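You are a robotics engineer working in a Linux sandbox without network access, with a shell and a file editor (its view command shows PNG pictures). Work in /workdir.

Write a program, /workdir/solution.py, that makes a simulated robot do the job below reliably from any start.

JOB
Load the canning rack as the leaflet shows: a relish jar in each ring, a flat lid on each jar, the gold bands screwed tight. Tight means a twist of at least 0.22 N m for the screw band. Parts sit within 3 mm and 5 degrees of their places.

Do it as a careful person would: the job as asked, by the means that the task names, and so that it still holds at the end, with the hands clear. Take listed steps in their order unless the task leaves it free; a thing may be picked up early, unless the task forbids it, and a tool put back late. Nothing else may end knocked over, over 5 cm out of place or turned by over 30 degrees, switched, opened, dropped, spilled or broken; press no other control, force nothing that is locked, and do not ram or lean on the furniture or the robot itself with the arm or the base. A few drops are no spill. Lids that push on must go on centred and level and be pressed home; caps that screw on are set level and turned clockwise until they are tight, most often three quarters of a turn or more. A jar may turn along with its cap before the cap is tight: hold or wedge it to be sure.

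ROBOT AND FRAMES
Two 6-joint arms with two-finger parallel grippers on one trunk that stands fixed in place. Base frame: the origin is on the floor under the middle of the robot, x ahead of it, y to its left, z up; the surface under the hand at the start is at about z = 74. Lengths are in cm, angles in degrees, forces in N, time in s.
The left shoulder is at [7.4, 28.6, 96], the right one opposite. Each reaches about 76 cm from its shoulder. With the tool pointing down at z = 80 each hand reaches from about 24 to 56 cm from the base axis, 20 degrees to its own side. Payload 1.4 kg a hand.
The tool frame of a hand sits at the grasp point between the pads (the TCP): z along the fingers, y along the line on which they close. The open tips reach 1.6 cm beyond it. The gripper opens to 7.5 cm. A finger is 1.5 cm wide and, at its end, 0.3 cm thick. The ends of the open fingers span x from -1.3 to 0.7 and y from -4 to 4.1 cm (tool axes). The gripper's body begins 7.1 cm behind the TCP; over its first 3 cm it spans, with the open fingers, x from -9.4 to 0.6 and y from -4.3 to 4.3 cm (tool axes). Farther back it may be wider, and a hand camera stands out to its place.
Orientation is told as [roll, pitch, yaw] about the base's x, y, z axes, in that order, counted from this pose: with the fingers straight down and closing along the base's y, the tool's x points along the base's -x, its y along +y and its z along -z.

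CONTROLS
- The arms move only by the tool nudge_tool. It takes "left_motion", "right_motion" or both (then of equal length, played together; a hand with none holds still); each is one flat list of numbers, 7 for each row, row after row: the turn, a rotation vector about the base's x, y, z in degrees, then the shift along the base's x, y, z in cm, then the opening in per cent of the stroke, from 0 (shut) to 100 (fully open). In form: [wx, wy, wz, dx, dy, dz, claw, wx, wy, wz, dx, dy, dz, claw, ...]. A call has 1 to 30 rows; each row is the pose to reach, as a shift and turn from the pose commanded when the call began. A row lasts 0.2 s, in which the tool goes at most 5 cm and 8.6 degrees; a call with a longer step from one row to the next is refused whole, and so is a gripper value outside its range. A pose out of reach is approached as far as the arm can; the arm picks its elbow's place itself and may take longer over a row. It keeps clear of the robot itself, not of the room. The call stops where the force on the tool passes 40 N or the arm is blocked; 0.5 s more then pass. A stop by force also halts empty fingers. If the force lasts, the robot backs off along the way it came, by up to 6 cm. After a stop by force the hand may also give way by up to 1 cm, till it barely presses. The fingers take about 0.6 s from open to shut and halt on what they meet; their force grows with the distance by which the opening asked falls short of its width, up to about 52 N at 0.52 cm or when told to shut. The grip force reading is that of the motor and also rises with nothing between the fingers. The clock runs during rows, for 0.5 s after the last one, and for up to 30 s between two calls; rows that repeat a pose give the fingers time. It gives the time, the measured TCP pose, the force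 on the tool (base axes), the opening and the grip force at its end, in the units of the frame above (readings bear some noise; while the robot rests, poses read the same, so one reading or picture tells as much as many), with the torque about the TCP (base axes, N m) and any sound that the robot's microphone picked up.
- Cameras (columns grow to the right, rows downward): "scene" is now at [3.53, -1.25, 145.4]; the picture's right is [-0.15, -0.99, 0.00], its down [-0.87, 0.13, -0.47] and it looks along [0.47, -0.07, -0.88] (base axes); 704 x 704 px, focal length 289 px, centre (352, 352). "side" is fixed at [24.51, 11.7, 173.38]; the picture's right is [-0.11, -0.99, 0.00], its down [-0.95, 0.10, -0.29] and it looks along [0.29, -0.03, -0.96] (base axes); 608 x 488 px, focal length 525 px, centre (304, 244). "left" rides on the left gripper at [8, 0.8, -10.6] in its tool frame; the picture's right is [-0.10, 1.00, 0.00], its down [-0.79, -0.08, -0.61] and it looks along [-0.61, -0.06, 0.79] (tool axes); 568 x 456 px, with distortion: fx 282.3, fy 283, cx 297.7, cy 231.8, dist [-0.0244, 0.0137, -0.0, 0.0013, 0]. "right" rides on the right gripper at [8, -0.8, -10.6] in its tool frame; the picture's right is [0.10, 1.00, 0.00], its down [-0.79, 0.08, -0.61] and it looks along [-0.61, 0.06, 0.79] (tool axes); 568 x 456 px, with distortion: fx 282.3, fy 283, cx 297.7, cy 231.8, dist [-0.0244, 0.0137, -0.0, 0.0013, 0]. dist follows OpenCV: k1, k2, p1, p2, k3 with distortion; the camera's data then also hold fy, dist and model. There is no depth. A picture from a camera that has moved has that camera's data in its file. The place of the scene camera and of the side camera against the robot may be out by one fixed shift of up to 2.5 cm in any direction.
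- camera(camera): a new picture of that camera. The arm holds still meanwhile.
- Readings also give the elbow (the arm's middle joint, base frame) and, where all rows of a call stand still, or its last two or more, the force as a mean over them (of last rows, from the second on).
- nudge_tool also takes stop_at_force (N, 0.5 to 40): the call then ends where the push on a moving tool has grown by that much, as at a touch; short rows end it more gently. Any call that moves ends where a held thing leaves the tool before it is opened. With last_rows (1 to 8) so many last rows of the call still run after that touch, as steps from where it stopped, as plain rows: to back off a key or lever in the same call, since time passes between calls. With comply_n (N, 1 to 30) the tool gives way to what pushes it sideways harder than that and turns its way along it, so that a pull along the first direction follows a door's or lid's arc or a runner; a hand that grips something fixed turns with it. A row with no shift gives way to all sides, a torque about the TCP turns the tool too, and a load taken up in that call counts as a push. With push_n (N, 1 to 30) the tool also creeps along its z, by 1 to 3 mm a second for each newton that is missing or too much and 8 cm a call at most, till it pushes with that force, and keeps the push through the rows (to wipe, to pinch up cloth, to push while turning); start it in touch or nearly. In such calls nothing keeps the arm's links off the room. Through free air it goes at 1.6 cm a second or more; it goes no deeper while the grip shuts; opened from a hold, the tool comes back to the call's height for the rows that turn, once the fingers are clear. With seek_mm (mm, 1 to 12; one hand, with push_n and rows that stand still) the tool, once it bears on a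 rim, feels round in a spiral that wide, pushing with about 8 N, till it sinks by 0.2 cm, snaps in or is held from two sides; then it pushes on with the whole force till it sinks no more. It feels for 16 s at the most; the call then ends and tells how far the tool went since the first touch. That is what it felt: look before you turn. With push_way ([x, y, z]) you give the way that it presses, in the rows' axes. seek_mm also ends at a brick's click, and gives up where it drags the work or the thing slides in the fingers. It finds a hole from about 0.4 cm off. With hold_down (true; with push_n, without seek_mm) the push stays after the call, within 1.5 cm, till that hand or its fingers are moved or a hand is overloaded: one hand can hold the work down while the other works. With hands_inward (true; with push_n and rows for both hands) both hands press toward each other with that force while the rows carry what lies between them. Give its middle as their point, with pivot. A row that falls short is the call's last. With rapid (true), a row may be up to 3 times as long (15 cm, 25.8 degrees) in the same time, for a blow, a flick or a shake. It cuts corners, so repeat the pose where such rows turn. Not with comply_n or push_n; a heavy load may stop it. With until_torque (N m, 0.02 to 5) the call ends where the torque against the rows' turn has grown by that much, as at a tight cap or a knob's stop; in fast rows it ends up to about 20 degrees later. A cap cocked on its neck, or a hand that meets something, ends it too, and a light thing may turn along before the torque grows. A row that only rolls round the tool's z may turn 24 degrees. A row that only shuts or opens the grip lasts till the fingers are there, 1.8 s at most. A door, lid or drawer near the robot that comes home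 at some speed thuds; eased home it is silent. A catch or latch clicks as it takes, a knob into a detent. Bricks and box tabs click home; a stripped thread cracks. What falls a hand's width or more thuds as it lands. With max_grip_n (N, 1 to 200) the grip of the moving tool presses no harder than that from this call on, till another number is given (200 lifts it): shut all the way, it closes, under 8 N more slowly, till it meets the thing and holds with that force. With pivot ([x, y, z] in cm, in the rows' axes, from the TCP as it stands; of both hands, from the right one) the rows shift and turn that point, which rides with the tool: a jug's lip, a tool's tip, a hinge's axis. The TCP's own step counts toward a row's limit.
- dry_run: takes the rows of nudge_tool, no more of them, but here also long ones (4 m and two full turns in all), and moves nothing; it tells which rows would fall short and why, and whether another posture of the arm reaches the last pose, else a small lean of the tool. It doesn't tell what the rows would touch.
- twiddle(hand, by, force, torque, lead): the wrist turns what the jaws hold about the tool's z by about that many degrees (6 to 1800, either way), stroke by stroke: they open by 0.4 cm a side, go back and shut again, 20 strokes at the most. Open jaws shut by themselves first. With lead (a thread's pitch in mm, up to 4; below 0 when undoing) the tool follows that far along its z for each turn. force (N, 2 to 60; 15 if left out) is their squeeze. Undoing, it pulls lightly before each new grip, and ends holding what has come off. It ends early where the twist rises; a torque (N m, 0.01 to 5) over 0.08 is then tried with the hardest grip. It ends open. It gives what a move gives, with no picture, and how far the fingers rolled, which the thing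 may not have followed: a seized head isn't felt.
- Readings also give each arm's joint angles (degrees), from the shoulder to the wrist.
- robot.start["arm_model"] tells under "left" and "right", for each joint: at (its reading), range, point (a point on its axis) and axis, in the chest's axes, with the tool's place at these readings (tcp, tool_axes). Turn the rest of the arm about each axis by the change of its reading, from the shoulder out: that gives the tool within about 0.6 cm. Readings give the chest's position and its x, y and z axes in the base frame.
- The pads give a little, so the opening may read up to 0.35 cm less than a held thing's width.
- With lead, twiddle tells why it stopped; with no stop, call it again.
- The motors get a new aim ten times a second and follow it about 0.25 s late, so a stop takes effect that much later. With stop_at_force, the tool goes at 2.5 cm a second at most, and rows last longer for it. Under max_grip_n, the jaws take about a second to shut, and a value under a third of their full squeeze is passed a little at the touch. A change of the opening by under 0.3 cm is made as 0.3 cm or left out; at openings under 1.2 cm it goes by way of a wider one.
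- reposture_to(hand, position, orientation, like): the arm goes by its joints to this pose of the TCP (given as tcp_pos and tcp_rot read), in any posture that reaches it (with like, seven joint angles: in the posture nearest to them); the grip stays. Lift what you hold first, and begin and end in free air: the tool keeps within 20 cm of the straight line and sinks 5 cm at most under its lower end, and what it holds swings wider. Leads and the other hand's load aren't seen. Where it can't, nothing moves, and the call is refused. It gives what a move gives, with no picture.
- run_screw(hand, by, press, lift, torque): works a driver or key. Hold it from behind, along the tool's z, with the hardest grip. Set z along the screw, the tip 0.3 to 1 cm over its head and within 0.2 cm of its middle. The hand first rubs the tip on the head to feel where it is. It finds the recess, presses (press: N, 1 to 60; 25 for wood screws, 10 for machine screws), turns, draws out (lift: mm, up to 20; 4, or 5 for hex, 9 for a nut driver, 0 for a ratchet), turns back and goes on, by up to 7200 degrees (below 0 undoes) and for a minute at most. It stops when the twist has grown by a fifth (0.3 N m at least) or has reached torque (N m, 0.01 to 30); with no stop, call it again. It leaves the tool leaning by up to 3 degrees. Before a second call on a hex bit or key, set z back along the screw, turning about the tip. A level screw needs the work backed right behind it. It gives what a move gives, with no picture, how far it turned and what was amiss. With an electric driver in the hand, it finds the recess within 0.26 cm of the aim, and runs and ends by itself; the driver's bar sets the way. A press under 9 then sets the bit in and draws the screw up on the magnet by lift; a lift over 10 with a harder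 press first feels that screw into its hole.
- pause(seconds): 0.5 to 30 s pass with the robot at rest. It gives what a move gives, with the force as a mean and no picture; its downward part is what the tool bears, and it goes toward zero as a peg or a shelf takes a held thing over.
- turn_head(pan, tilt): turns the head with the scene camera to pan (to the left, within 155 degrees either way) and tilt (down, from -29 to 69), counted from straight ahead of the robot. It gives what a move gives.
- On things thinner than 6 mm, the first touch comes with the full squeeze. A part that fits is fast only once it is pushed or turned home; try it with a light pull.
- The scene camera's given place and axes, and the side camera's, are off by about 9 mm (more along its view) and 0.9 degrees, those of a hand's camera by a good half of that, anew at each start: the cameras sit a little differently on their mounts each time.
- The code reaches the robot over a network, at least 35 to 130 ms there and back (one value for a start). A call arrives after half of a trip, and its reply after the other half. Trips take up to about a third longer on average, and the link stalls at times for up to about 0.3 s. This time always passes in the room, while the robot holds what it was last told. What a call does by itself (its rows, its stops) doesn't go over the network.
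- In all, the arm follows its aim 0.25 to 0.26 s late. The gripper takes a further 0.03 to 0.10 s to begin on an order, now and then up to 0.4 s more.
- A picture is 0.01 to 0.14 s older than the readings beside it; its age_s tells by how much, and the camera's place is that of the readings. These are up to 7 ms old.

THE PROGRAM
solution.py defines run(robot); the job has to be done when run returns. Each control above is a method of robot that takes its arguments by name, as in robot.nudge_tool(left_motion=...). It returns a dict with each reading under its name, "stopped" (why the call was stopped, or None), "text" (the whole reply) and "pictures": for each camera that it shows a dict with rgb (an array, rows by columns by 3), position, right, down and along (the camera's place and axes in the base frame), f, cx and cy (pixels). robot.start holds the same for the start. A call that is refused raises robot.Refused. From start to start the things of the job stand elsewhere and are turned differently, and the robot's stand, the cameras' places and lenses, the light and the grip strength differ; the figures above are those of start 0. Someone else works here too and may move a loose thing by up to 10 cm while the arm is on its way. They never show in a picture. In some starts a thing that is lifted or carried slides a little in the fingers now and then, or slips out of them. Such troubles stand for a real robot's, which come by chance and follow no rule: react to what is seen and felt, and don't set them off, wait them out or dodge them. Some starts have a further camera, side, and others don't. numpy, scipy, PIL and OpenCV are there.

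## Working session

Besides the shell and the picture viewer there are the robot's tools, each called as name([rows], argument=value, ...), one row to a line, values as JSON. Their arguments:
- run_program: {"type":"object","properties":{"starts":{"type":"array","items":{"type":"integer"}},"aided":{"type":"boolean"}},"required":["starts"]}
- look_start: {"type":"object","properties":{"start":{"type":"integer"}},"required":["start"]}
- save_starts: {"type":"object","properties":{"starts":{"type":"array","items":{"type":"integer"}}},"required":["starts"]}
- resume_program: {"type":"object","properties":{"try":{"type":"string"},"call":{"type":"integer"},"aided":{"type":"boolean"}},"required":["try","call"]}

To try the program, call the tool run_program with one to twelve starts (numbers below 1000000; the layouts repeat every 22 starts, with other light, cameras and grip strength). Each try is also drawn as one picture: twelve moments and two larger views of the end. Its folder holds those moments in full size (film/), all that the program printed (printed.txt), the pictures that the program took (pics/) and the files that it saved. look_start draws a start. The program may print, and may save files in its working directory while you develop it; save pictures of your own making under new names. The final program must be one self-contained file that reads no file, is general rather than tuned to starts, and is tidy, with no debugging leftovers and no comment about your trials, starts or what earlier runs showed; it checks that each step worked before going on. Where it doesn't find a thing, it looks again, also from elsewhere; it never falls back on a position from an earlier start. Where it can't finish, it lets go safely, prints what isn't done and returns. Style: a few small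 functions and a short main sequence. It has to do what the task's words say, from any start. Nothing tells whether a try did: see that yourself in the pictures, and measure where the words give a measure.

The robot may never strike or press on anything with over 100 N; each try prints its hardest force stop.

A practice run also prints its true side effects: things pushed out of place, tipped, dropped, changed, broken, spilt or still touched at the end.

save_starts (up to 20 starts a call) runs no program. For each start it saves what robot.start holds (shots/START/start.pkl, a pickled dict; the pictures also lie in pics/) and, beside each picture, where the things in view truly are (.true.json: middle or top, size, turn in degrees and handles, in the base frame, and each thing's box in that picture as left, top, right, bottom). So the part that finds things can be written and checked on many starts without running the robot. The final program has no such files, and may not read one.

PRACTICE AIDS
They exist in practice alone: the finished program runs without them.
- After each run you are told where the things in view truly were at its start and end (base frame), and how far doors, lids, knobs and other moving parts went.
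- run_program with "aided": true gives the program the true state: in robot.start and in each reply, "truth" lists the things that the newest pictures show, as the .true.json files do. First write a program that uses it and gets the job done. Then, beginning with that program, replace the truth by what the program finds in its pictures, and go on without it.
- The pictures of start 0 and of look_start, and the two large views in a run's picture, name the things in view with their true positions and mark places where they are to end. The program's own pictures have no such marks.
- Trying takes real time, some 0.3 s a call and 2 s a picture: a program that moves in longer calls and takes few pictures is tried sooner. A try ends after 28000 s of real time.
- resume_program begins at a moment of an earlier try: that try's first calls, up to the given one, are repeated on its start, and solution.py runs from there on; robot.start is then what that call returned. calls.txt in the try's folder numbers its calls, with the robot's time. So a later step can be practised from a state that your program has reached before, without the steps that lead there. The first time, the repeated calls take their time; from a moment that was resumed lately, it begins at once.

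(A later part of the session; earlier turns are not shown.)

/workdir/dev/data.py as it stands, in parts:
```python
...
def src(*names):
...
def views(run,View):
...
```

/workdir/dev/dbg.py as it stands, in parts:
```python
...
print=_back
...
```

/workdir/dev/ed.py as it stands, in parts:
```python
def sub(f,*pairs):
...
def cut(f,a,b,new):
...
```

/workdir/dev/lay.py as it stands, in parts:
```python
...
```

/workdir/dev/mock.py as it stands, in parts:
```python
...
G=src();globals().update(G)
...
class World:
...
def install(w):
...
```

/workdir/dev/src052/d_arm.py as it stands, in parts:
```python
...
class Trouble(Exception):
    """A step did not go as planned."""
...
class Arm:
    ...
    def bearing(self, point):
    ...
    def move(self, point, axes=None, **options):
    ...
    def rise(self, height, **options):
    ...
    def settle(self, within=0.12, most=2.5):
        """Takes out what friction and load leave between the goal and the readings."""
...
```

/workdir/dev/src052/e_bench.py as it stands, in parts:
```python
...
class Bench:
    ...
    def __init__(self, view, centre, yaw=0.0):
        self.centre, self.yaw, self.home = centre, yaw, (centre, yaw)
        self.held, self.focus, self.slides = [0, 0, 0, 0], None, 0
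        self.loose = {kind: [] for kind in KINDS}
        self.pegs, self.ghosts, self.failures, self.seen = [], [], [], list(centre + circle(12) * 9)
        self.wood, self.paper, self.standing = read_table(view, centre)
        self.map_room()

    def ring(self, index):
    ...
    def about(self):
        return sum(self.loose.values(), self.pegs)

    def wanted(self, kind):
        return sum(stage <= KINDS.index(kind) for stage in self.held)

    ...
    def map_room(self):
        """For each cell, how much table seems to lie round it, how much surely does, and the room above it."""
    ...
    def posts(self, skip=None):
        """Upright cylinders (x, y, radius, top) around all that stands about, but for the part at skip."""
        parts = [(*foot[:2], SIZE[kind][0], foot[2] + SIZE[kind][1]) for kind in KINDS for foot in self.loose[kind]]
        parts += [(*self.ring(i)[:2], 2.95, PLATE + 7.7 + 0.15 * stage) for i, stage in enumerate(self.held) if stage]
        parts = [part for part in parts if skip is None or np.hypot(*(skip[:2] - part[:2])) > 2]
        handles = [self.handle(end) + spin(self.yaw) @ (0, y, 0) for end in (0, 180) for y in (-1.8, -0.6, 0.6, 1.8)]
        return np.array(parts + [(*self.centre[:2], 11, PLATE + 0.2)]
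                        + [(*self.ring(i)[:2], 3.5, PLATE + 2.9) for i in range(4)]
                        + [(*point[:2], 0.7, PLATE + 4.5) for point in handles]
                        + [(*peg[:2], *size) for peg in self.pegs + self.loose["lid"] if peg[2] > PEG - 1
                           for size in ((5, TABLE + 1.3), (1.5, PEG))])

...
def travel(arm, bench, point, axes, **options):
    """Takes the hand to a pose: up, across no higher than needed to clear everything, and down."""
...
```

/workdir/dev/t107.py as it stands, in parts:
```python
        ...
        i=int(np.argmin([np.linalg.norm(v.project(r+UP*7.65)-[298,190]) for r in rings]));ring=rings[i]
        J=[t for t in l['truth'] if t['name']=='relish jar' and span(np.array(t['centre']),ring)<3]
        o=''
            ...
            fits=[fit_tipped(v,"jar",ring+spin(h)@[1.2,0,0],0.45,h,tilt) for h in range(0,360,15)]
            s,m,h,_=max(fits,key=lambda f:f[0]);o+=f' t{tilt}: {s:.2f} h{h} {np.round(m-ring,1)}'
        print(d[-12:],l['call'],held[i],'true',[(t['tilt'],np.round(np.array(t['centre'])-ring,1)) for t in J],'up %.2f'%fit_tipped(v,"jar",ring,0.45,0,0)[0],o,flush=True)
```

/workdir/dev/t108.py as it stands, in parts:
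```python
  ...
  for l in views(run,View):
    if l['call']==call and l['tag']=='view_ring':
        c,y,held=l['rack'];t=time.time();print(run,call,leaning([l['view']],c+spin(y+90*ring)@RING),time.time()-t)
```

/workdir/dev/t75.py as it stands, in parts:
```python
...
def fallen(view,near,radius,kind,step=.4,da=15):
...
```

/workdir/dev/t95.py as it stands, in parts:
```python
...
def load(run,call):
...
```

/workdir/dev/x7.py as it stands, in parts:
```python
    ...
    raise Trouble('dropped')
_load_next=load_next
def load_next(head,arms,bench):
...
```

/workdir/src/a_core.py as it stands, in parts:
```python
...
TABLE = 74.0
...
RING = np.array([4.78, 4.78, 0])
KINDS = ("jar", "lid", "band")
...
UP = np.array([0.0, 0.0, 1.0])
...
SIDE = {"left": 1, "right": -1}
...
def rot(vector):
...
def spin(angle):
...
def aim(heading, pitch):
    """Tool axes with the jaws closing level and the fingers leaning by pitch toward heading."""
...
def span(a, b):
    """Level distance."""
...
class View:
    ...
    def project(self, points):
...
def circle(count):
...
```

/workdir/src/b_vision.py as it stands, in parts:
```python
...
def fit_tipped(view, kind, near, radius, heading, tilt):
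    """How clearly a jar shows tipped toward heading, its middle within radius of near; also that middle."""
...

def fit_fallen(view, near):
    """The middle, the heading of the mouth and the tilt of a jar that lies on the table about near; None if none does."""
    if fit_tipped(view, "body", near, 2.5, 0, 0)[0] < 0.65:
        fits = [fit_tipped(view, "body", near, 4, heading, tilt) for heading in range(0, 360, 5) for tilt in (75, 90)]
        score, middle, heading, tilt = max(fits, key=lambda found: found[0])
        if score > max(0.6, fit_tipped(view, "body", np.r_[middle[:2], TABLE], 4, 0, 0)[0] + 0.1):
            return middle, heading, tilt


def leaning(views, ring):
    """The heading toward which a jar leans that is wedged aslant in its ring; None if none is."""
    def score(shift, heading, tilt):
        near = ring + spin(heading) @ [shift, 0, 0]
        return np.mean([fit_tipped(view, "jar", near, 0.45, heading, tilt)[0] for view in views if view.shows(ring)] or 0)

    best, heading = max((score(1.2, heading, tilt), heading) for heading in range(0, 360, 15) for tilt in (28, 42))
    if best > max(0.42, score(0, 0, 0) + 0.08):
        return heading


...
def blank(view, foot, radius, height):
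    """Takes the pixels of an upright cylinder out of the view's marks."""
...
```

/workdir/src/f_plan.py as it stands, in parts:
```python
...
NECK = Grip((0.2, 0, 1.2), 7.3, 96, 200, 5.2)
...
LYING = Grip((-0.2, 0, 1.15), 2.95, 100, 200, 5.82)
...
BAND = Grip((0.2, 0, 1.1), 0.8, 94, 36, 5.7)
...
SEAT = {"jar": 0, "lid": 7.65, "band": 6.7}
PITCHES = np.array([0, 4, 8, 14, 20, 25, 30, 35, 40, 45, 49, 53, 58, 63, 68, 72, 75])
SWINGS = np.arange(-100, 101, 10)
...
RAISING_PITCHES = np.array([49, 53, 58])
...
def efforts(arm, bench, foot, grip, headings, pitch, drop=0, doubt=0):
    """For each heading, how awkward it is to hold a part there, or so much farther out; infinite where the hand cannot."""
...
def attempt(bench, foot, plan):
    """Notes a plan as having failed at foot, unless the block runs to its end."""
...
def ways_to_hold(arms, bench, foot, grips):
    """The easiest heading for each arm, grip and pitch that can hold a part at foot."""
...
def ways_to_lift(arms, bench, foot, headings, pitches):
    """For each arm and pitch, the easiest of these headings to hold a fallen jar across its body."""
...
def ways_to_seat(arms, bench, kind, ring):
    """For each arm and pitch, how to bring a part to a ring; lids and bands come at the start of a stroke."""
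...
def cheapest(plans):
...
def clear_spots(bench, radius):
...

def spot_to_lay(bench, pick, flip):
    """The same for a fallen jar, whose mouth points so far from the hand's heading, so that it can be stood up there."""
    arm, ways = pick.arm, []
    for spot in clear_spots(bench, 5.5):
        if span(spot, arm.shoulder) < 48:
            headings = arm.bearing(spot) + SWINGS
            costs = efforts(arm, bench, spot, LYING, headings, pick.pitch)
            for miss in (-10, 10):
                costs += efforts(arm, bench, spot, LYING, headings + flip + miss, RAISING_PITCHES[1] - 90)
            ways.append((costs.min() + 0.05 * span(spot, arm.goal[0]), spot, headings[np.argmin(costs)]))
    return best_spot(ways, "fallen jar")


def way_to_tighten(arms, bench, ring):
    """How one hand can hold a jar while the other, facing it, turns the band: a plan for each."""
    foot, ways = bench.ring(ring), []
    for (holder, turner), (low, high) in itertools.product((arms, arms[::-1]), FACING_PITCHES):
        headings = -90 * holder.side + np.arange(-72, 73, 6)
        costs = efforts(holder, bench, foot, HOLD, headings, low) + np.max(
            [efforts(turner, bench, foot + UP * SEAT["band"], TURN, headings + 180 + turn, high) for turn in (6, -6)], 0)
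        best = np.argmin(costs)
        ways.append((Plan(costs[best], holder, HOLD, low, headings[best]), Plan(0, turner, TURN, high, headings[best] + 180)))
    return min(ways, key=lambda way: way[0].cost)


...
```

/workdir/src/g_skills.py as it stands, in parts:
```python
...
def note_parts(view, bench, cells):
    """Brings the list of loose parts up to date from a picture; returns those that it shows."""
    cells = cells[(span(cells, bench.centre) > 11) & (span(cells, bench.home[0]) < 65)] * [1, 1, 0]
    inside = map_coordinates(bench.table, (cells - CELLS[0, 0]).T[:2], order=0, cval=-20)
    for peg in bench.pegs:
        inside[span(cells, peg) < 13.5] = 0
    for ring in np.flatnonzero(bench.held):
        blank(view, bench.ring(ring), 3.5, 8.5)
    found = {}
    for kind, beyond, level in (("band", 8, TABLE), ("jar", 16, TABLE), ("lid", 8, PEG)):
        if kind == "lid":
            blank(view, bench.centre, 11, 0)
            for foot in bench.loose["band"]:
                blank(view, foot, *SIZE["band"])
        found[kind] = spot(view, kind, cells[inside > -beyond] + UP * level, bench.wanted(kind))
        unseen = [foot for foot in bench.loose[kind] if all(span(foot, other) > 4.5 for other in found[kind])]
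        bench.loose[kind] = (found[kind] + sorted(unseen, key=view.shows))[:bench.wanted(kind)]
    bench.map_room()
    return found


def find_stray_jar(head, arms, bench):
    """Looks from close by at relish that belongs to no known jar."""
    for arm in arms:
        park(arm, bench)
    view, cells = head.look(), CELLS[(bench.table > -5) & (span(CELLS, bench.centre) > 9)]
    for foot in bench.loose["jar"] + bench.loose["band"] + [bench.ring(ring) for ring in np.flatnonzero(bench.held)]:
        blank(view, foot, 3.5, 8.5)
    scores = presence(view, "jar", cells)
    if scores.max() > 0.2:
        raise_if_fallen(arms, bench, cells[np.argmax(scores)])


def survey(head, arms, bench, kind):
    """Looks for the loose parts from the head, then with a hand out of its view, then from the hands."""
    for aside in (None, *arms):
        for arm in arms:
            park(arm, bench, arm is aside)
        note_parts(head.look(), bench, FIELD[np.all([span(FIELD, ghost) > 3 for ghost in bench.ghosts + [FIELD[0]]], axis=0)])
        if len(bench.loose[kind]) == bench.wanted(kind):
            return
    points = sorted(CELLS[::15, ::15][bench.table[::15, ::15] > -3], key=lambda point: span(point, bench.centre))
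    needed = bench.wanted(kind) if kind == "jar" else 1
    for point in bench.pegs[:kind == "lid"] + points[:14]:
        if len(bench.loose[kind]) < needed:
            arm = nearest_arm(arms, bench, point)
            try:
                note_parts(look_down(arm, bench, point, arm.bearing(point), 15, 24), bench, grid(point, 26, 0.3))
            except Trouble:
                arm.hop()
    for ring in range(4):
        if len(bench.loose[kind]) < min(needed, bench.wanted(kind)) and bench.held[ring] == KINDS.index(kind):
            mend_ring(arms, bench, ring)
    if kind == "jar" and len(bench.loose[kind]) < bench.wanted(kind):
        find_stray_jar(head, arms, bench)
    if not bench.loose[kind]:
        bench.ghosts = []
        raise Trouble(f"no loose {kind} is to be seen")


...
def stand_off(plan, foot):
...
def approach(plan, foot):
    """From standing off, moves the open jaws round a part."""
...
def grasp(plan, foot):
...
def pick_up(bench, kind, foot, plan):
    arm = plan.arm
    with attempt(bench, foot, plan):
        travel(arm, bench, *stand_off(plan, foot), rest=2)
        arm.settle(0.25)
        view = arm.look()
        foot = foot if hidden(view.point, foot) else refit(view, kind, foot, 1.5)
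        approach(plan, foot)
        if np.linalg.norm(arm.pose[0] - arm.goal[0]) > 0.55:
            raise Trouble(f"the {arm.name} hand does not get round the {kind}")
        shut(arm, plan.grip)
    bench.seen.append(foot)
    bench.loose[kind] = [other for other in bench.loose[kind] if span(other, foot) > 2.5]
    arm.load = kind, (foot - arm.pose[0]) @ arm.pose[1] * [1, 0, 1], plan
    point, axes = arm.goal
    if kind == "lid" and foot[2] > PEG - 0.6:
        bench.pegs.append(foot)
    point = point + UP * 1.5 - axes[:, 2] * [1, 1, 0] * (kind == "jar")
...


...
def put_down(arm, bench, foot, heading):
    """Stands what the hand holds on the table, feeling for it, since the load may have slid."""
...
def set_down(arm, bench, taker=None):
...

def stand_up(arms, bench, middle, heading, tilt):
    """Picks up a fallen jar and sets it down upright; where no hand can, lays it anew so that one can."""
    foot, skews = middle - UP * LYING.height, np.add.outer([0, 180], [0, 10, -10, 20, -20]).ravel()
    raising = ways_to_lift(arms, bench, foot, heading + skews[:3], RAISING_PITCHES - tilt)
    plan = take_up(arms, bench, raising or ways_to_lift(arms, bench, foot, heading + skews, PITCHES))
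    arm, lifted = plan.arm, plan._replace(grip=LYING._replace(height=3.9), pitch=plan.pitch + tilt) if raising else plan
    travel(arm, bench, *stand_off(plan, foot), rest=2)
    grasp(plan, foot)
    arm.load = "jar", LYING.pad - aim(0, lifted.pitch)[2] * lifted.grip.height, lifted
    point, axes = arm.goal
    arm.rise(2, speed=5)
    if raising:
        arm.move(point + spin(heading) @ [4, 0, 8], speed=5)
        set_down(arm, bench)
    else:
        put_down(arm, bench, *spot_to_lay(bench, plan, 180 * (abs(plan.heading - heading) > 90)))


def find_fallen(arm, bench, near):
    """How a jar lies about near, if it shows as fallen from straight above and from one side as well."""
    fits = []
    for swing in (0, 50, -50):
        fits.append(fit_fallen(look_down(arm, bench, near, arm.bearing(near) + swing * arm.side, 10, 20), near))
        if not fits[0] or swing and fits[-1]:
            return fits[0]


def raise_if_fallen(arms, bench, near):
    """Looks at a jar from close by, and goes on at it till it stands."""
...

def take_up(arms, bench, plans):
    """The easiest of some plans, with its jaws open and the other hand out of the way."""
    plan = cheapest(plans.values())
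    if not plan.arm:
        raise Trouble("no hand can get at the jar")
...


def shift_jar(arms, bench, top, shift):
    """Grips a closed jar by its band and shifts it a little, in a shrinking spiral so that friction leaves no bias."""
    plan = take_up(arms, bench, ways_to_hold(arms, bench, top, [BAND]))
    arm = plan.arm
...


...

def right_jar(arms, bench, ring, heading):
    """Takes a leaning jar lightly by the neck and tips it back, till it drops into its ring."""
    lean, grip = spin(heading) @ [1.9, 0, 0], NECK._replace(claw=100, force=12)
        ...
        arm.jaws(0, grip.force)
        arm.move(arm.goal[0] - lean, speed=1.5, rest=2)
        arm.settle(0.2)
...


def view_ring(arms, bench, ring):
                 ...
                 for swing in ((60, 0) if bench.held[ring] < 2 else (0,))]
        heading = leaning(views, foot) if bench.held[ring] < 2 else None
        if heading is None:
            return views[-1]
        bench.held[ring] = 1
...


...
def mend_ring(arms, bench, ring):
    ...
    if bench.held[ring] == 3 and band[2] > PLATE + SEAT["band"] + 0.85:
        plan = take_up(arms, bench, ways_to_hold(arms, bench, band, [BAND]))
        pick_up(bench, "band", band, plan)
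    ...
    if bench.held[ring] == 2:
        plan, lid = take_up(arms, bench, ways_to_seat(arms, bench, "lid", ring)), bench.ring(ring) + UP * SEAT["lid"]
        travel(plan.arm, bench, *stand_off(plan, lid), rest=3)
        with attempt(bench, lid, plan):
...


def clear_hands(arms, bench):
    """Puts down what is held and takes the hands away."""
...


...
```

```bash
cd /workdir/dev; cat t95.py | head -30; grep -nE "take_up|STEP" ../runs/056_start233/out.txt | head -5; cat > t109.py <<'E'
from t95 import *
import pickle
k=sorted(pickle.load(open('/workdir/runs/056_start233/states.pkl','rb')));print(k)
arms,b=load('056_start233',k[0])
b.loose['jar']=[np.array([33.6,42.1,74]),np.array([35.4,26.9,74]),np.array([44.4,25.9,74])]
b.loose['band']=[np.array([*p,74]) for p in((46.7,-10.7),(56.9,-3.9),(62.7,-19),(48.9,-21.2))];b.map_room()
foot=np.array([52.85,25,74]);skews=np.add.outer([0, 180], [0, 10, -10, 20, -20]).ravel()
p=cheapest(ways_to_lift(arms,b,foot,175+skews,PITCHES).values());print(p.arm.name,p.pitch,p.heading)
for rad in(5.5,4.5,3.5):
    S=clear_spots(b,rad);print(rad,len(S),[tuple(s[:2]) for s in S if span(s,p.arm.shoulder)<52][:40])
    for s in S:
        if span(s,p.arm.shoulder)<56:
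            h=p.arm.bearing(s)+SWINGS;c=efforts(p.arm,b,s,LYING,h,p.pitch)
            r=[np.isfinite(c+efforts(a,b,s,LYING,h+180,pp-90)).sum() for a in arms for pp in(53,58)]
            if sum(r): print('  ',s,np.isfinite(c).sum(),r)
E
timeout 200 python3 t109.py
```

```text
from data import *
import time
globals().update(src())
def load(run,call):
    s=pickle.load(open(f'/workdir/runs/{run}/states.pkl','rb'))
    err,A,B=pickle.loads(s[call]);arms=[]
    for d in A:
        a=Arm.__new__(Arm);a.__dict__.update(d);arms.append(a)
    b=Bench.__new__(Bench);b.__dict__.update(B);return arms,b
if __name__=='__main__':
  for call in (575,593,608,622,637):
    arms,b=load('049_start201',call)
    ring=max(range(4),key=lambda ring: sum(span(b.ring(ring), arm.shoulder) for arm in arms))
    for b.slides in range(4):
        t=time.time();spot,yaw=place_to_tighten(arms,b,ring);m=b.moved(spot,yaw)
        print(call,b.centre,round(b.yaw),b.slides,'->',spot,round(yaw-b.yaw),[round(way_to_tighten(arms,m,r)[0].cost,1) for r in range(4)],round(time.time()-t,1))
  arms,b=load('049_start216',397)
  plan=plan_for(arms[1],b,'band',b.loose['band'][0],0)[0];b.loose['band']=[]
  for t in arms:
    spot,h=free_spot(b,'band',plan,t);print(t.name,spot,h,easiest_pair(ways_to_hold(arms,b,spot,GRIPS['band']),ways_to_seat(arms,b,'band',0))[0])
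3:28 STEP [0, 0, 0, 0]
44:123  take_up l p20 h355 c0.0
57:162  take_up l p20 h350 c0.8
70:201  take_up l p20 h355 c0.0
83:240  take_up l p20 h350 c0.5
[28]
left 20 355
5.5 2 [(np.float64(40.0), np.float64(35.0))]
4.5 11 [(np.float64(30.0), np.float64(21.0)), (np.float64(36.0), np.float64(35.0)), (np.float64(38.0), np.float64(35.0)), (np.float64(40.0), np.float64(33.0)), (np.float64(40.0), np.float64(35.0)), (np.float64(48.0), np.float64(19.0))]
3.5 41 [(np.float64(30.0), np.float64(19.0)), (np.float64(30.0), np.float64(21.0)), (np.float64(30.0), np.float64(23.0)), (np.float64(32.0), np.float64(21.0)), (np.float64(32.0), np.float64(33.0)), (np.float64(32.0), np.float64(35.0)), (np.float64(34.0), np.float64(35.0)), (np.float64(36.0), np.float64(35.0)), (np.float64(38.0), np.float64(-9.0)), (np.float64(38.0), np.float64(33.0)), (np.float64(38.0), np.float64(35.0)), (np.float64(38.0), np.float64(37.0)), (np.float64(40.0), np.float64(-9.0)), (np.float64(40.0), np.float64(21.0)), (np.float64(40.0), np.float64(33.0)), (np.float64(40.0), np.float64(35.0)), (np.float64(46.0), np.float64(19.0)), (np.float64(48.0), np.float64(17.0)), (np.float64(48.0), np.float64(19.0)), (np.float64(50.0), np.float64(15.0)), (np.float64(52.0), np.float64(11.0))]
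   [38. -9. 74.] 17 [np.int64(2), np.int64(2), np.int64(0), np.int64(0)]
   [ 40. -11.  74.] 14 [np.int64(1), np.int64(1), np.int64(1), np.int64(1)]
   [40. -9. 74.] 15 [np.int64(1), np.int64(1), np.int64(0), np.int64(0)]
   [48. 17. 74.] 18 [np.int64(0), np.int64(1), np.int64(0), np.int64(0)]
   [52. 11. 74.] 12 [np.int64(1), np.int64(1), np.int64(0), np.int64(0)]
```

```bash
cd /workdir/dev; cat > t110.py <<'E'
from data import *
import sys
globals().update(src())
for d in sorted(glob.glob('/workdir/runs/056_*'))[int(sys.argv[1])::4]:
    L=[l for l in views(d.split('/')[-1],View)];n=0
    for a,l in zip(L,L[1:]):
        if l['tag'] not in('view_ring',) or a['tag']!='view_ring' or l['call']-a['call']>3: continue
        V=a['view'],l['view'];c,y,held=l['rack']
        rings=[c+spin(y+90*i)@RING for i in range(4)]
        i=int(np.argmin([sum(np.linalg.norm(v.project(r+UP*7.65)-[298,190]) for v in V) for r in rings]));ring=rings[i]
        J=[t for t in l['truth'] if t['name']=='relish jar' and span(np.array(t['centre']),ring)<3.5]
        if not J or (d.endswith('242') and l['call']>150): continue
        sc=lambda s,h,t:np.mean([fit_tipped(v,"jar",ring+spin(h)@[s,0,0],.45,h,t)[0] for v in V])
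        o=''
        for tilt in (28,42,56):
            s,h=max((sc(1.2,h,tilt),h) for h in range(0,360,30));o+=f' t{tilt}: {s:.2f} h{h}'
        print(d[-3:],l['call'],'true',[t['tilt'] for t in J],'up %.2f'%sc(0,0,0),o,flush=True)
E
for i in 0 1 2 3; do timeout 150 python3 t110.py $i > /tmp/l$i.txt 2>&1 & done; wait; cat /tmp/l?.txt | sort -k4,4 | cut -c1-220
```

```text
234 193 true [0] up 0.57  t28: 0.50 h180 t42: 0.38 h330 t56: 0.27 h180
237 198 true [0] up 0.62  t28: 0.51 h150 t42: 0.42 h0 t56: 0.28 h150
237 253 true [0] up 0.68  t28: 0.38 h0 t42: 0.36 h0 t56: 0.35 h210
238 228 true [0] up 0.69  t28: 0.39 h0 t42: 0.47 h0 t56: 0.39 h330
238 296 true [0] up 0.70  t28: 0.38 h30 t42: 0.44 h0 t56: 0.39 h0
240 175 true [0] up 0.68  t28: 0.54 h150 t42: 0.47 h0 t56: 0.32 h150
241 168 true [0] up 0.71  t28: 0.41 h0 t42: 0.43 h0 t56: 0.50 h0
243 112 true [0] up 0.73  t28: 0.40 h0 t42: 0.43 h0 t56: 0.46 h0
238 213 true [26] up 0.46  t28: 0.69 h330 t42: 0.58 h330 t56: 0.44 h330
241 154 true [30] up 0.37  t28: 0.70 h240 t42: 0.55 h270 t56: 0.49 h270
238 280 true [31] up 0.35  t28: 0.64 h180 t42: 0.69 h180 t56: 0.46 h180
234 176 true [34] up 0.32  t28: 0.54 h330 t42: 0.50 h330 t56: 0.41 h330
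237 234 true [34] up 0.53  t28: 0.69 h30 t42: 0.68 h0 t56: 0.53 h0
243 90 true [36] up 0.40  t28: 0.70 h60 t42: 0.72 h60 t56: 0.56 h60
240 158 true [37] up 0.22  t28: 0.59 h150 t42: 0.59 h120 t56: 0.47 h120
234 161 true [41] up 0.34  t28: 0.54 h330 t42: 0.54 h330 t56: 0.44 h330
238 194 true [41] up 0.33  t28: 0.60 h270 t42: 0.71 h300 t56: 0.56 h300
238 263 true [44] up 0.24  t28: 0.61 h180 t42: 0.66 h180 t56: 0.53 h180
234 145 true [46] up 0.41  t28: 0.53 h0 t42: 0.52 h0 t56: 0.37 h0
237 180 true [49] up 0.15  t28: 0.39 h210 t42: 0.58 h180 t56: 0.57 h210
```

```bash
cd /workdir/dev; python3 - <<'E'
from ed import *
sub('src/b_vision.py','''    """The heading toward which a jar leans that is wedged aslant in its ring; None if none is."""''','''    """The heading and the tilt of a jar that is wedged aslant in its ring; None if none is."""''',
'''    best, heading = max((score(1.2, heading, tilt), heading) for heading in range(0, 360, 15) for tilt in (28, 42))
    if best > max(0.42, score(0, 0, 0) + 0.08):
        return heading
''','''    best, *lean = max((score(1.2, *lean), *lean) for lean in itertools.product(range(0, 360, 15), (28, 42, 56)))
    if best > max(0.42, score(0, 0, 0) + 0.05):
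        return lean
''')
sub('src/e_bench.py','''        self.pegs, self.ghosts, self.failures, self.seen = [], [], [], list(centre + circle(12) * 9)
''','''        self.pegs, self.fallen, self.ghosts, self.failures, self.seen = [], [], [], [], list(centre + circle(12) * 9)
''','''        return sum(self.loose.values(), self.pegs)''','''        return sum(self.loose.values(), self.pegs + self.fallen)''',
'''        return sum(stage <= KINDS.index(kind) for stage in self.held)''','''        return sum(stage <= KINDS.index(kind) for stage in self.held) - len(self.fallen) * (kind == "jar")''',
'''        parts = [part for part in parts if skip''','''        parts += [(*foot[:2], 4.2, TABLE + 5.9) for foot in self.fallen]
        parts = [part for part in parts if skip''')
sub('src/f_plan.py','''def way_to_tighten(''','''def way_to_raise(arms, bench, foot, heading, tilt):
    """How to pick up a fallen jar; also where to lay it anew, unless it can be stood up at once."""
    headings = heading + np.add.outer([0, 180], [0, 10, -10, 20, -20]).ravel()
    raising = ways_to_lift(arms, bench, foot, headings[:3], RAISING_PITCHES - tilt)
    plan = cheapest((raising or ways_to_lift(arms, bench, foot, headings, PITCHES)).values())
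    if not plan.arm:
        raise Trouble("no hand can get at the fallen jar")
    return plan, None if raising else spot_to_lay(bench, plan, 180 * (abs(plan.heading - heading) > 90))


def way_to_tighten(''','''costs.min() + 0.05 * span(spot, arm.goal[0])''','''costs.min() + 0.05 * span(spot, foot)''',
'def spot_to_lay(bench, pick, flip):','def spot_to_lay(bench, foot, pick, flip):','spot_to_lay(bench, plan, 180','spot_to_lay(bench, foot, plan, 180')
cut('src/g_skills.py','def stand_up(','def find_fallen(','''def stand_up(arms, bench, middle, heading, tilt):
    """Picks up a fallen jar and sets it down upright, or lays it anew for that; with no room, it is left for later."""
    foot = middle - UP * LYING.height
    try:
        plan, anew = way_to_raise(arms, bench, foot, heading, tilt)
    except Trouble:
        bench.fallen.append(np.r_[foot[:2], TABLE])
        raise
    arm = take_up(arms, bench, {0: plan}).arm
    lifted = plan if anew else plan._replace(grip=LYING._replace(height=3.9), pitch=plan.pitch + tilt)
    travel(arm, bench, *stand_off(plan, foot), rest=2)
    grasp(plan, foot)
    arm.load = "jar", LYING.pad - aim(0, lifted.pitch)[2] * lifted.grip.height, lifted
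    point, _ = arm.goal
    arm.rise(2, speed=5)
    if anew:
        return put_down(arm, bench, *anew)
    arm.move(point + spin(heading) @ [4, 0, 8], speed=5)
    set_down(arm, bench)


''')
sub('src/g_skills.py','''    for ring in np.flatnonzero(bench.held):
        blank(view, bench.ring(ring), 3.5, 8.5)
    found = {}''','''    for ring in np.flatnonzero(bench.held):
        blank(view, bench.ring(ring), 3.5, 8.5)
    for foot in bench.fallen:
        blank(view, foot, 4.5, 6)
    found = {}''',
'''    for foot in bench.loose["jar"] + bench.loose["band"] + [bench.ring(ring) for ring in np.flatnonzero(bench.held)]:''',
'''    for foot in bench.loose["jar"] + bench.loose["band"] + bench.fallen + [*map(bench.ring, np.flatnonzero(bench.held))]:''',
'''    if not bench.loose[kind]:
        survey(head, arms, bench, kind)
    seats''','''    if bench.fallen and not bench.loose["jar"]:
        return raise_if_fallen(arms, bench, bench.fallen.pop())
    if not bench.loose[kind]:
        survey(head, arms, bench, kind)
    seats''',
'''def take_up(arms, bench, plans):
    """The easiest of some plans, with its jaws open and the other hand out of the way."""
    plan = cheapest(plans.values())
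''','''def take_up(arms, bench, *plans):
    """The easiest of some plans, with its jaws open and the other hand out of the way."""
    plan = cheapest(plans)
''','take_up(arms, bench, {0: plan})','take_up(arms, bench, plan)',
'take_up(arms, bench, ways_to_hold(arms, bench, top, [BAND]))','take_up(arms, bench, *ways_to_hold(arms, bench, top, [BAND]).values())',
'take_up(arms, bench, ways_to_hold(arms, bench, band, [BAND]))','take_up(arms, bench, *ways_to_hold(arms, bench, band, [BAND]).values())',
'''        plan, lid = take_up(arms, bench, ways_to_seat(arms, bench, "lid", ring)), bench.ring(ring) + UP * SEAT["lid"]
''','''        plan, lid = take_up(arms, bench, *ways_to_seat(arms, bench, "lid", ring).values()), bench.ring(ring) + UP * SEAT["lid"]
''')
cut('src/g_skills.py','def right_jar(','    with attempt(bench, foot, plan):\n        travel(arm, bench, *stand_off(plan, foot), rest=2)\n        arm.settle(0.25)\n        approach(plan, foot)\n    with contextlib','''def right_jar(arms, bench, ring, heading, tilt):
    """Takes a leaning jar lightly by the neck and tips it back; jaws that shut along the lean keep nearer to the ring."""
    grip, neck = NECK._replace(claw=100, force=12), [1.25, 0, -2.45] + rot([0, tilt, 0]) @ [0, 0, 3]
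    plan = take_up(arms, bench, *ways_to_hold(arms, bench, bench.ring(ring) + spin(heading) @ [2.5, 0, 0], [grip]).values())
    along = np.sin(np.radians(plan.heading - heading)) ** 2
    lean = spin(heading) @ (neck + along * ([1.9, 0, 0] - neck))
    arm, foot = plan.arm, bench.ring(ring) + lean
''')
sub('src/g_skills.py','''        heading = leaning(views, foot) if bench.held[ring] < 2 else None
        if heading is None:
''','''        lean = bench.held[ring] < 2 and leaning(views, foot)
        if not lean:
''','right_jar(arms, bench, ring, heading)\n','right_jar(arms, bench, ring, *lean)\n','''        arm.move(arm.goal[0] - lean, speed=1.5, rest=2)''','''        arm.move(arm.goal[0] - lean * [1, 1, 0] + UP * max(-lean[2], 0), speed=1.5, rest=2)''')
E
cd ..; grep -n "take_up(" src/*.py; grep -n "def right_jar" -A42 src/g_skills.py; python3 dev/lint.py; grep -n "def rot" -A3 src/a_core.py; cat dev/mock.py | head -70
```

```text
src/g_skills.py:254:    arm = take_up(arms, bench, plan).arm
src/g_skills.py:595:def take_up(arms, bench, *plans):
src/g_skills.py:607:    plan = take_up(arms, bench, *ways_to_hold(arms, bench, top, [BAND]).values())
src/g_skills.py:640:    plan = take_up(arms, bench, *ways_to_hold(arms, bench, bench.ring(ring) + spin(heading) @ [2.5, 0, 0], [grip]).values())
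src/g_skills.py:687:        plan = take_up(arms, bench, *ways_to_hold(arms, bench, band, [BAND]).values())
src/g_skills.py:692:        plan, lid = take_up(arms, bench, *ways_to_seat(arms, bench, "lid", ring).values()), bench.ring(ring) + UP * SEAT["lid"]
637:def right_jar(arms, bench, ring, heading, tilt):
638-    """Takes a leaning jar lightly by the neck and tips it back; jaws that shut along the lean keep nearer to the ring."""
639-    grip, neck = NECK._replace(claw=100, force=12), [1.25, 0, -2.45] + rot([0, tilt, 0]) @ [0, 0, 3]
640-    plan = take_up(arms, bench, *ways_to_hold(arms, bench, bench.ring(ring) + spin(heading) @ [2.5, 0, 0], [grip]).values())
641-    along = np.sin(np.radians(plan.heading - heading)) ** 2
642-    lean = spin(heading) @ (neck + along * ([1.9, 0, 0] - neck))
643-    arm, foot = plan.arm, bench.ring(ring) + lean
644-    with attempt(bench, foot, plan):
645-        travel(arm, bench, *stand_off(plan, foot), rest=2)
646-        arm.settle(0.25)
647-        approach(plan, foot)
648-    with contextlib.suppress(Trouble):
649-        arm.jaws(0, grip.force)
650-        arm.move(arm.goal[0] - lean * [1, 1, 0] + UP * max(-lean[2], 0), speed=1.5, rest=2)
651-        arm.settle(0.2)
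652-    let_go(arm, grip.claw)
653-
654-
655-def view_ring(arms, bench, ring):
656-    """A picture of a ring from above, once no jar leans in it."""
657-    for _ in range(5):
658-        arm, foot = nearest_arm(arms, bench), bench.ring(ring)
659-        arm.jaws(100)
660-        views = [look_down(arm, bench, foot + UP * SEAT["lid"], arm.bearing(foot) + swing * arm.side, 15, 16)
661-                 for swing in ((60, 0) if bench.held[ring] < 2 else (0,))]
662-        lean = bench.held[ring] < 2 and leaning(views, foot)
663-        if not lean:
664-            return views[-1]
665-        bench.held[ring] = 1
666-        right_jar(arms, bench, ring, *lean)
667-        view_rack(nearest_arm(arms, bench), bench)
668-    raise Trouble("a jar leans in its ring")
669-
670-
671-def read_ring(arms, bench, ring):
672-    """How many of jar, lid and band a ring holds, and where the band lies if there is one."""
673-    view, foot = view_ring(arms, bench, ring), bench.ring(ring)
674-    bands = np.vstack([grid(foot + UP * (SEAT["band"] + lift), 1, 0.2) for lift in (0, 0.6, 1.2)])
675-    places = grid(foot, 0.8, 0.2), grid(foot + UP * SEAT["lid"], 2, 0.2), bands
676-    scores = [likeness(view, kind, centres) for kind, centres in zip(KINDS, places)]
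677-    jar, lid, band = (score.max() > SHOWN[kind] for kind, score in zip(KINDS, scores))
678-    if band:
679-        return 3, fit(view, "band", bands[np.argmax(scores[2])], 0.5, 0.5)[0]
unused ['run']
Arm unused []
Bench unused []
View unused []
Head unused []
long []
42:def rot(vector):
43-    return Rotation.from_rotvec(vector, degrees=True).as_matrix()
44-
45-
46:def rotvec(matrix):
47-    return Rotation.from_matrix(matrix).as_rotvec(degrees=True)
48-
49-
"""Offline run of the whole program against a kinematic stand-in: mock.py [-v] [-f SEED] STARTS"""
from data import *
import time,traceback,types,faulthandler,os
if os.environ.get("HANG"): faulthandler.dump_traceback_later(int(os.environ["HANG"]),exit=True)
import sim
G=src();globals().update(G)
NAMES=sim.NAMES
args=sys.argv[1:];V='-v' in args;FAULT='-f' in args
class Refused(Exception): pass
class World:
    Refused=Refused
    def __init__(w,s):
        w.start=pickle.load(open(f'/workdir/shots/{s%22}/start.pkl','rb'));w.t=0;w.calls=0;w.rng=np.random.default_rng(s)
        sim.Bench=Bench;sim.View=View;sim.Arm=Arm
        arms,b=sim.setup(s%22);w.parts=[dict(kind=k,foot=f.copy(),ring=None,turn=0,hand=None) for k in KINDS for f in b.loose[k]]
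        while sum(p['kind']=='jar' for p in w.parts)<4: w.parts.append(dict(kind='jar',foot=np.array([42.,62,74]),ring=None,turn=0,hand=None))
        w.pegs=list(b.pegs);b.loose={k:[] for k in KINDS};b.pegs=[];w.bench=b;w.true=copy.copy(b);w.true.held=[0]*4
        w.pose={a.name:a.read for a in arms};w.width={n:7.5 for n in SIDE};w.hold={n:None for n in SIDE};w.tw={n:0 for n in SIDE};w.events=[];w.bumps={}
    def foot(w,p): return p['foot'] if p['ring'] is None else w.true.ring(p['ring'])+UP*SEAT[p['kind']]
    def reply(w,stopped=None,text=''):
        r=dict(stopped=stopped,text=text,time_s=w.t)
        for n,(p,a) in w.pose.items(): r.update({n+'_tcp_pos':list(p),n+'_tcp_rot':Rotation.from_matrix(a@DOWN).as_euler('xyz',degrees=True),n+'_grip_width':w.width[n],n+'_moment':[0,0,w.tw[n]],n+'_wrist_force':[0,0,0]})
        return r
    def drop(w,n):
        p=w.hold[n][0];w.hold[n]=None
        if p=='rack' or p['ring'] is not None: return
        p['hand']=None
        for i in range(4):
            if span(p['foot'],w.true.ring(i))<.6 and w.true.held[i]==KINDS.index(p['kind']): p['ring']=i;w.true.held[i]+=1;return
        if span(p['foot'],w.true.centre)<14: p['foot']=w.true.centre+(p['foot']-w.true.centre)*15/span(p['foot'],w.true.centre)
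        p['foot']=p['foot']*[1,1,0]+UP*TABLE
    def bump(w,n,p,a,claw):
        b=w.true;b.loose={k:[q['foot'] for q in w.parts if q['kind']==k and q['ring'] is None and not q['hand']] for k in KINDS};b.pegs=w.pegs
        near=min([w.foot(q) for q in w.parts if not q['hand']],key=lambda f:span(f,p))
        c=b.clearance(p[None],a,max(w.width[n]/.075,5),near if span(near,p)<6 else None)[0]
        if c<-.1 and w.width[n]>3.5:
            k=[f.name for f in traceback.extract_stack()];k='/'.join(x for x in k[k.index('work')+1:-4]) if 'work' in k else 'x';w.bumps[k]=round(min(c,w.bumps.get(k,0)),1)
    def nudge_tool(w,max_grip_n=None,**k):
        (n,rows),=k.items();n=n.split('_')[0];rows=np.reshape(rows,(-1,7));P,A=w.pose[n];w.calls+=1;w.t+=.7
        assert len(rows)<=30 and np.isfinite(rows).all()
        if not(0<=rows[:,6].min() and rows[:,6].max()<=100): raise Refused('claw')
        for row in rows:
            p,a=P+row[3:6],rot(row[:3])@A;p0,a0=w.pose[n];w.t+=.2
            if np.linalg.norm(p-p0)>5 or np.linalg.norm(rotvec(a@a0.T))>8.6: raise Refused(f'step {p-p0} {rotvec(a@a0.T)}')
            j,slack=inverse(SIDE[n],p,a)
            if slack<-.3 or (abs(j[2:])>LIMITS+12).any(): return w.reply(None,f'out of reach {j} {slack}')
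            w.pose[n]=p,a;w.bump(n,p,a,row[6]);w.tw[n]=0
            if w.hold[n]:
                q,rel,h=w.hold[n]
                if q=='rack': w.true.centre=(p+a@rel)*[1,1,0]+UP*PLATE;w.true.yaw+=wrap(heading_of(a)-heading_of(a0))
                elif q['ring'] is None:
                    q['foot']=p+a@rel
                    if FAULT and w.rng.random()<.0015: w.events.append('slip '+q['kind']);w.drop(n);w.width[n]=0;return w.reply('slipped')
                if q!='rack' and q['kind']=='band' and (q['ring'] is not None or q['foot'][2]<PLATE+7.4 and span(q['foot'],w.true.centre)<8):
                    q['turn']-=wrap(heading_of(a)-heading_of(a0));w.tw[n]=.5*(q['turn']>452 and wrap(heading_of(a)-h)<-5)
            if row[6]==0 and w.width[n]>0 and not w.hold[n]:
                pad=p+a@[0,0,1.1];w.width[n]=0
                for q in sorted(w.parts,key=lambda q:'band lid jar'.index(q['kind'])):
                    f=w.foot(q)
                    if span(f,pad)<1.6 and -.6<pad[2]-f[2]<SIZE[q['kind']][1]+.6:
                        w.hold[n]=q,(f-p)@a,heading_of(a);q['hand']=n if q['ring'] is None else None
                        w.width[n]={'jar':5.3 if pad[2]-f[2]>6.5 else 5.8,'lid':5.05,'band':5.7}[q['kind']];break
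                else:
                    if min(span(w.true.handle(e),p) for e in(0,180))<1.5: w.hold[n]='rack',(w.true.centre-p)@a,0;w.width[n]=.3
            elif row[6]>0:
                w.width[n]=row[6]*.075
                if w.hold[n]: w.drop(n)
        if FAULT and w.rng.random()<.01:
            free=[q for q in w.parts if q['ring'] is None and not q['hand'] and q['kind']!='lid']
            if free:
```

```bash
cd /workdir/dev; python3 - <<'E'
from ed import *
sub('src/g_skills.py','''    grip, neck = NECK._replace(claw=100, force=12), [1.25, 0, -2.45] + rot([0, tilt, 0]) @ [0, 0, 3]
    plan = take_up(arms, bench, *ways_to_hold(arms, bench, bench.ring(ring) + spin(heading) @ [2.5, 0, 0], [grip]).values())
    along = np.sin(np.radians(plan.heading - heading)) ** 2
    lean = spin(heading) @ (neck + along * ([1.9, 0, 0] - neck))
''','''    grip, near, neck = NECK._replace(claw=100, force=12), [1.9, 0, 0], [1.25, 0, -2.45] + rot([0, tilt, 0]) @ (UP * 3)
    plan = take_up(arms, bench, *ways_to_hold(arms, bench, bench.ring(ring) + spin(heading) @ near, [grip]).values())
    lean = spin(heading) @ (neck + (near - neck) * np.sin(np.radians(plan.heading - heading)) ** 2)
''')
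E
sed -n 70,140p mock.py
```

```text
            if free:
                q=min(free,key=lambda q:span(q['foot'],w.pose[n][0]));f=q['foot']+spin(w.rng.uniform(0,360))@[6,0,0]
                if span(f,w.true.centre)>15 and all(span(f,o['foot'])>8 for o in w.parts if o is not q) and w.true.table[int(f[0]),int(f[1])+75]>4: q['foot']=f;w.events.append('moved '+q['kind'])
        return w.reply()
def picture(p,a,size,f):
    return View(dict(rgb=np.zeros((*size,1)),position=p,right=a[:,0],down=a[:,1],along=a[:,2],f=f,cx=size[1]/2,cy=size[0]/2))
def install(w):
    def look(arm):
        v=picture(UP,np.eye(3),(456,568),282);v.read=w.pose[arm.name];return arm.locate(v)
    def feet(v,kind): return [w.foot(q) for q in w.parts if q['kind']==kind.replace('body','jar').replace('closed','jar') and v.shows(w.foot(q)+UP*SIZE[q['kind']][1]/2)]
    def fit(v,kind,guess,radius,doubt=.3):
        F=[f for f in feet(v,kind) if span(f,guess)<radius+.3 and abs(f[2]-guess[2])<1]
        return (F[0]+w.rng.normal(0,.02,3),.6) if F else (guess,.05)
    def spot(v,kind,cells,count):
        return [f+w.rng.normal(0,.1,3)*[1,1,0] for f in feet(v,kind) if len(cells) and np.linalg.norm(cells-f,axis=1).min()<.7 and span(f,w.true.centre)>9][:count]
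    def prepare(head,arms):
        for arm in arms: arm.move(PARK*[1,arm.side,1],aim(0,10),speed=18)
        w.bench.home=w.bench.centre,w.bench.yaw;return w.bench
    def sight_rack(v,c,yaw):
        if v.shows(grid(w.true.centre,10,1.4)).sum()<25: return None
        R=spin(yaw+wrap(w.true.yaw-yaw,90));return (v.point-w.true.centre)@R,R.T@v.axes
    Arm.look=look;Arm.lead=lambda s,p,a:(setattr(s,'aimed',(p,a)),(p,a))[1];Head.look=lambda s:picture(np.array([3.5,0,145]),np.array([[0,-1,0],[-.87,0,-.5],[.5,0,-.87]]).T,(704,704),200)
    def say(*a):
        tb=sys.exc_info()[2];w.events.append(' '.join(map(str,a))+(' @'+'/'.join(f.name for f in traceback.extract_tb(tb)[2:]) if tb else ''))
    G.update(uncovered=lambda v,m:not any(q['kind']=='lid' and span(w.foot(q),m)<2 for q in w.parts),wind_up=lambda a:w.tw[a.name]*6,lag=lambda a:-.7 if a.press>0 else max(0,TABLE-w.hold[a.name][0]['foot'][2]) if w.hold[a.name] else 0,fit=fit,spot=spot,prepare=prepare,sight_rack=sight_rack,blank=lambda *a:0,presence=lambda v,k,c:np.zeros(len(c)),print=say,likeness=lambda v,k,c:np.array([fit(v,k,c.mean(0),.8)[1]]))
    for n in('way_to_slide','free_spot'):
        def g(*a,n=n):
            r=globals()[n](*a);w.events.append('relay' if n=='free_spot' else f'slide{r[0].arm.name[0]}{r[0].pitch}({span(r[2][0].centre,r[2][-1].centre):.0f},{r[2][-1].yaw-r[2][0].yaw:.0f})');return r
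        G[n]=g
if __name__=='__main__':
  for s in [int(a) for a in args if a.isdigit()]:
    t0=time.time();w=World(s);install(w)
    try: G['run'](w)
    except Exception: traceback.print_exc(limit=-4)
    ev=[k+f' x{n}'*(n>1) for k,n in [(k,len(list(g))) for k,g in itertools.groupby(w.events)]]
    print(s,'OK' if w.bench.held==[4]*4 and w.true.held==[3]*4 else 'FAIL',w.bench.held,w.true.held,f'{w.t:.0f}s {w.calls} calls cpu {time.time()-t0:.0f} home {span(w.true.centre,sim.setup(s%22)[1].centre):.0f}',' | '.join(ev),w.bumps,flush=True)
```

```bash
cd /workdir/dev; cat > t111.py <<'E'
from mock import *
import mock
s=int(sys.argv[1]);w=World(s);install(w)
head,arms=G['Head'](w),[G['Arm'](w,n) for n in SIDE];b=G['prepare'](head,arms);G['survey'](head,arms,b,'jar')
def T(f,*a):
    try: print(f,G[f](*a),w.calls)
    except G['Trouble'] as e: print(f,'Trouble',e,b.fallen)
b.held[0]=1
for h,t in((0,28),(90,42),(200,56)): T('right_jar',arms,b,0,h,t)
b.held[0]=0
for h in(170,0,90):
    q=[q for q in w.parts if q['kind']=='jar'][0];f=q['foot'].copy();b.loose['jar']=[x for x in b.loose['jar'] if span(x,f)>3];b.fallen=[]
    T('stand_up',arms,b,f+UP*2.95,h,90);T('clear_hands',arms,b)
b.fallen=[b.loose['jar'].pop()];print(b.wanted('jar'),len(b.posts()),len(b.about()))
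G['fit_fallen']=lambda v,n:None;G['leaning']=lambda v,n:None
T('recover',head,arms,b)
for i in range(6): T('load_next',head,arms,b);print(b.held,len(b.loose['jar']),b.fallen)
T('read_ring',arms,b,0);b.held[1]=2;T('mend_ring',arms,b,1)
E
for s in 13 14; do timeout 170 python3 t111.py $s > /tmp/u$s.txt 2>&1 & done; (HANG=160 timeout 170 python3 mock.py 3 > /tmp/u3.txt 2>&1) & python3 - <<'E'
from data import *
globals().update(src())
L=views('056_start243',View)
for a,l in zip(L,L[1:]):
    if l['tag']=='view_ring'==a['tag'] and l['call'] in(112,147,227):
        c,y,held=l['rack'];print(l['call'],leaning([a['view'],l['view']],c+spin(y+90*(2 if l['call']==112 else 0))@RING))
E
wait; tail -n 30 /tmp/u13.txt /tmp/u14.txt /tmp/u3.txt | cut -c1-200
```

```text
112 None
147 [315, 42]
227 [330, 42]
==> /tmp/u13.txt <==
right_jar None 9
right_jar None 16
right_jar None 23
stand_up Trouble no hand can get at the fallen jar [array([33.6, 42.1, 74. ])]
clear_hands None 28
stand_up Trouble no hand can get at the fallen jar [array([33.6, 42.1, 74. ])]
clear_hands None 30
stand_up Trouble no free place for the fallen jar [array([33.6, 42.1, 74. ])]
clear_hands None 32
3 32 11
recover None 42
load_next None 53
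[0, 0, 0, 1] 2 [array([53.54, 30.49, 74.  ])]
load_next None 64
[1, 0, 0, 1] 1 [array([53.54, 30.49, 74.  ])]
load_next None 75
[1, 1, 0, 1] 0 [array([53.54, 30.49, 74.  ])]
load_next None 77
[1, 1, 0, 1] 0 []
load_next None 89
[1, 1, 1, 1] 0 []
load_next None 99
[1, 1, 1, 2] 0 []
read_ring (1, None) 102
mend_ring None 104

==> /tmp/u14.txt <==
right_jar None 9
right_jar None 16
right_jar None 23
stand_up None 39
clear_hands None 44
stand_up None 60
clear_hands None 65
stand_up Trouble the jar does not come to stand on the table []
clear_hands Trouble the jar does not come to stand on the table []
3 32 11
recover Trouble the jar does not come to stand on the table [array([54.32, 23.58, 74.  ])]
load_next None 124
[1, 0, 0, 0] 2 [array([54.32, 23.58, 74.  ])]
load_next None 135
[1, 1, 0, 0] 1 [array([54.32, 23.58, 74.  ])]
load_next None 146
[1, 1, 0, 1] 0 [array([54.32, 23.58, 74.  ])]
load_next None 148
[1, 1, 0, 1] 0 []
load_next None 160
[1, 1, 1, 1] 0 []
load_next None 171
[1, 1, 1, 1] 0 []
read_ring (1, None) 174
mend_ring None 176

==> /tmp/u3.txt <==
3 OK [4, 4, 4, 4] [3, 3, 3, 3] 1048s 418 calls cpu 105 home 1 relay | slidel10(15,0) | slidel20(2,90) | slidel20(1,90) x2 | slidel10(15,90) {}
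```

```bash
cd /workdir; cat src/*.py > solution.py; python3 -m py_compile solution.py; mkdir -p dev/src057; cp src/*.py dev/src057/; wc -l solution.py; grep -n "#" solution.py | cut -c1-120; grep -nE "open\(|pickle|truth|print\(" solution.py; head -24 solution.py
```

```text
1777 solution.py
162:# ---------------------------------------------------------------- finding the parts
164:# Stretches of each outline: where, radius, height, and whether the kind's colour lies inside (1) or outside (-1).
363:# ---------------------------------------------------------------- the rack and the fingers as landmarks
466:# ---------------------------------------------------------------- the arms
667:# ---------------------------------------------------------------- what stands where
783:# ---------------------------------------------------------------- choosing grips
1026:# ---------------------------------------------------------------- looking about
1178:# ---------------------------------------------------------------- picking up and putting down
1480:# ---------------------------------------------------------------- tightening
1603:# ---------------------------------------------------------------- the job
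1657:    print("a jar may stand against its ring")
1772:            print(trouble)
1777:        print(f"not done in ring {ring + 1}:", ", ".join((*KINDS, "tightening", "last check")[stage:]))
"""Loads the canning rack: a jar into each ring, a lid on each jar, then the bands, tightened with both hands.

Lengths are in cm, angles in degrees, forces in N and twists in N m. The foot of a part is the middle of its underside.
"""
import collections
import contextlib
import copy
import functools
import itertools

import cv2
import numpy as np
from scipy.ndimage import distance_transform_edt, map_coordinates
from scipy.optimize import least_squares
from scipy.spatial import cKDTree
from scipy.spatial.transform import Rotation, Slerp

TABLE = 74.0
PLATE, PEG = TABLE + 0.8, TABLE + 2.2
DOT_PITCH = 1.4
JAR_WEIGHT = 2.5
TIGHT = 0.4
RING = np.array([4.78, 4.78, 0])
KINDS = ("jar", "lid", "band")
```

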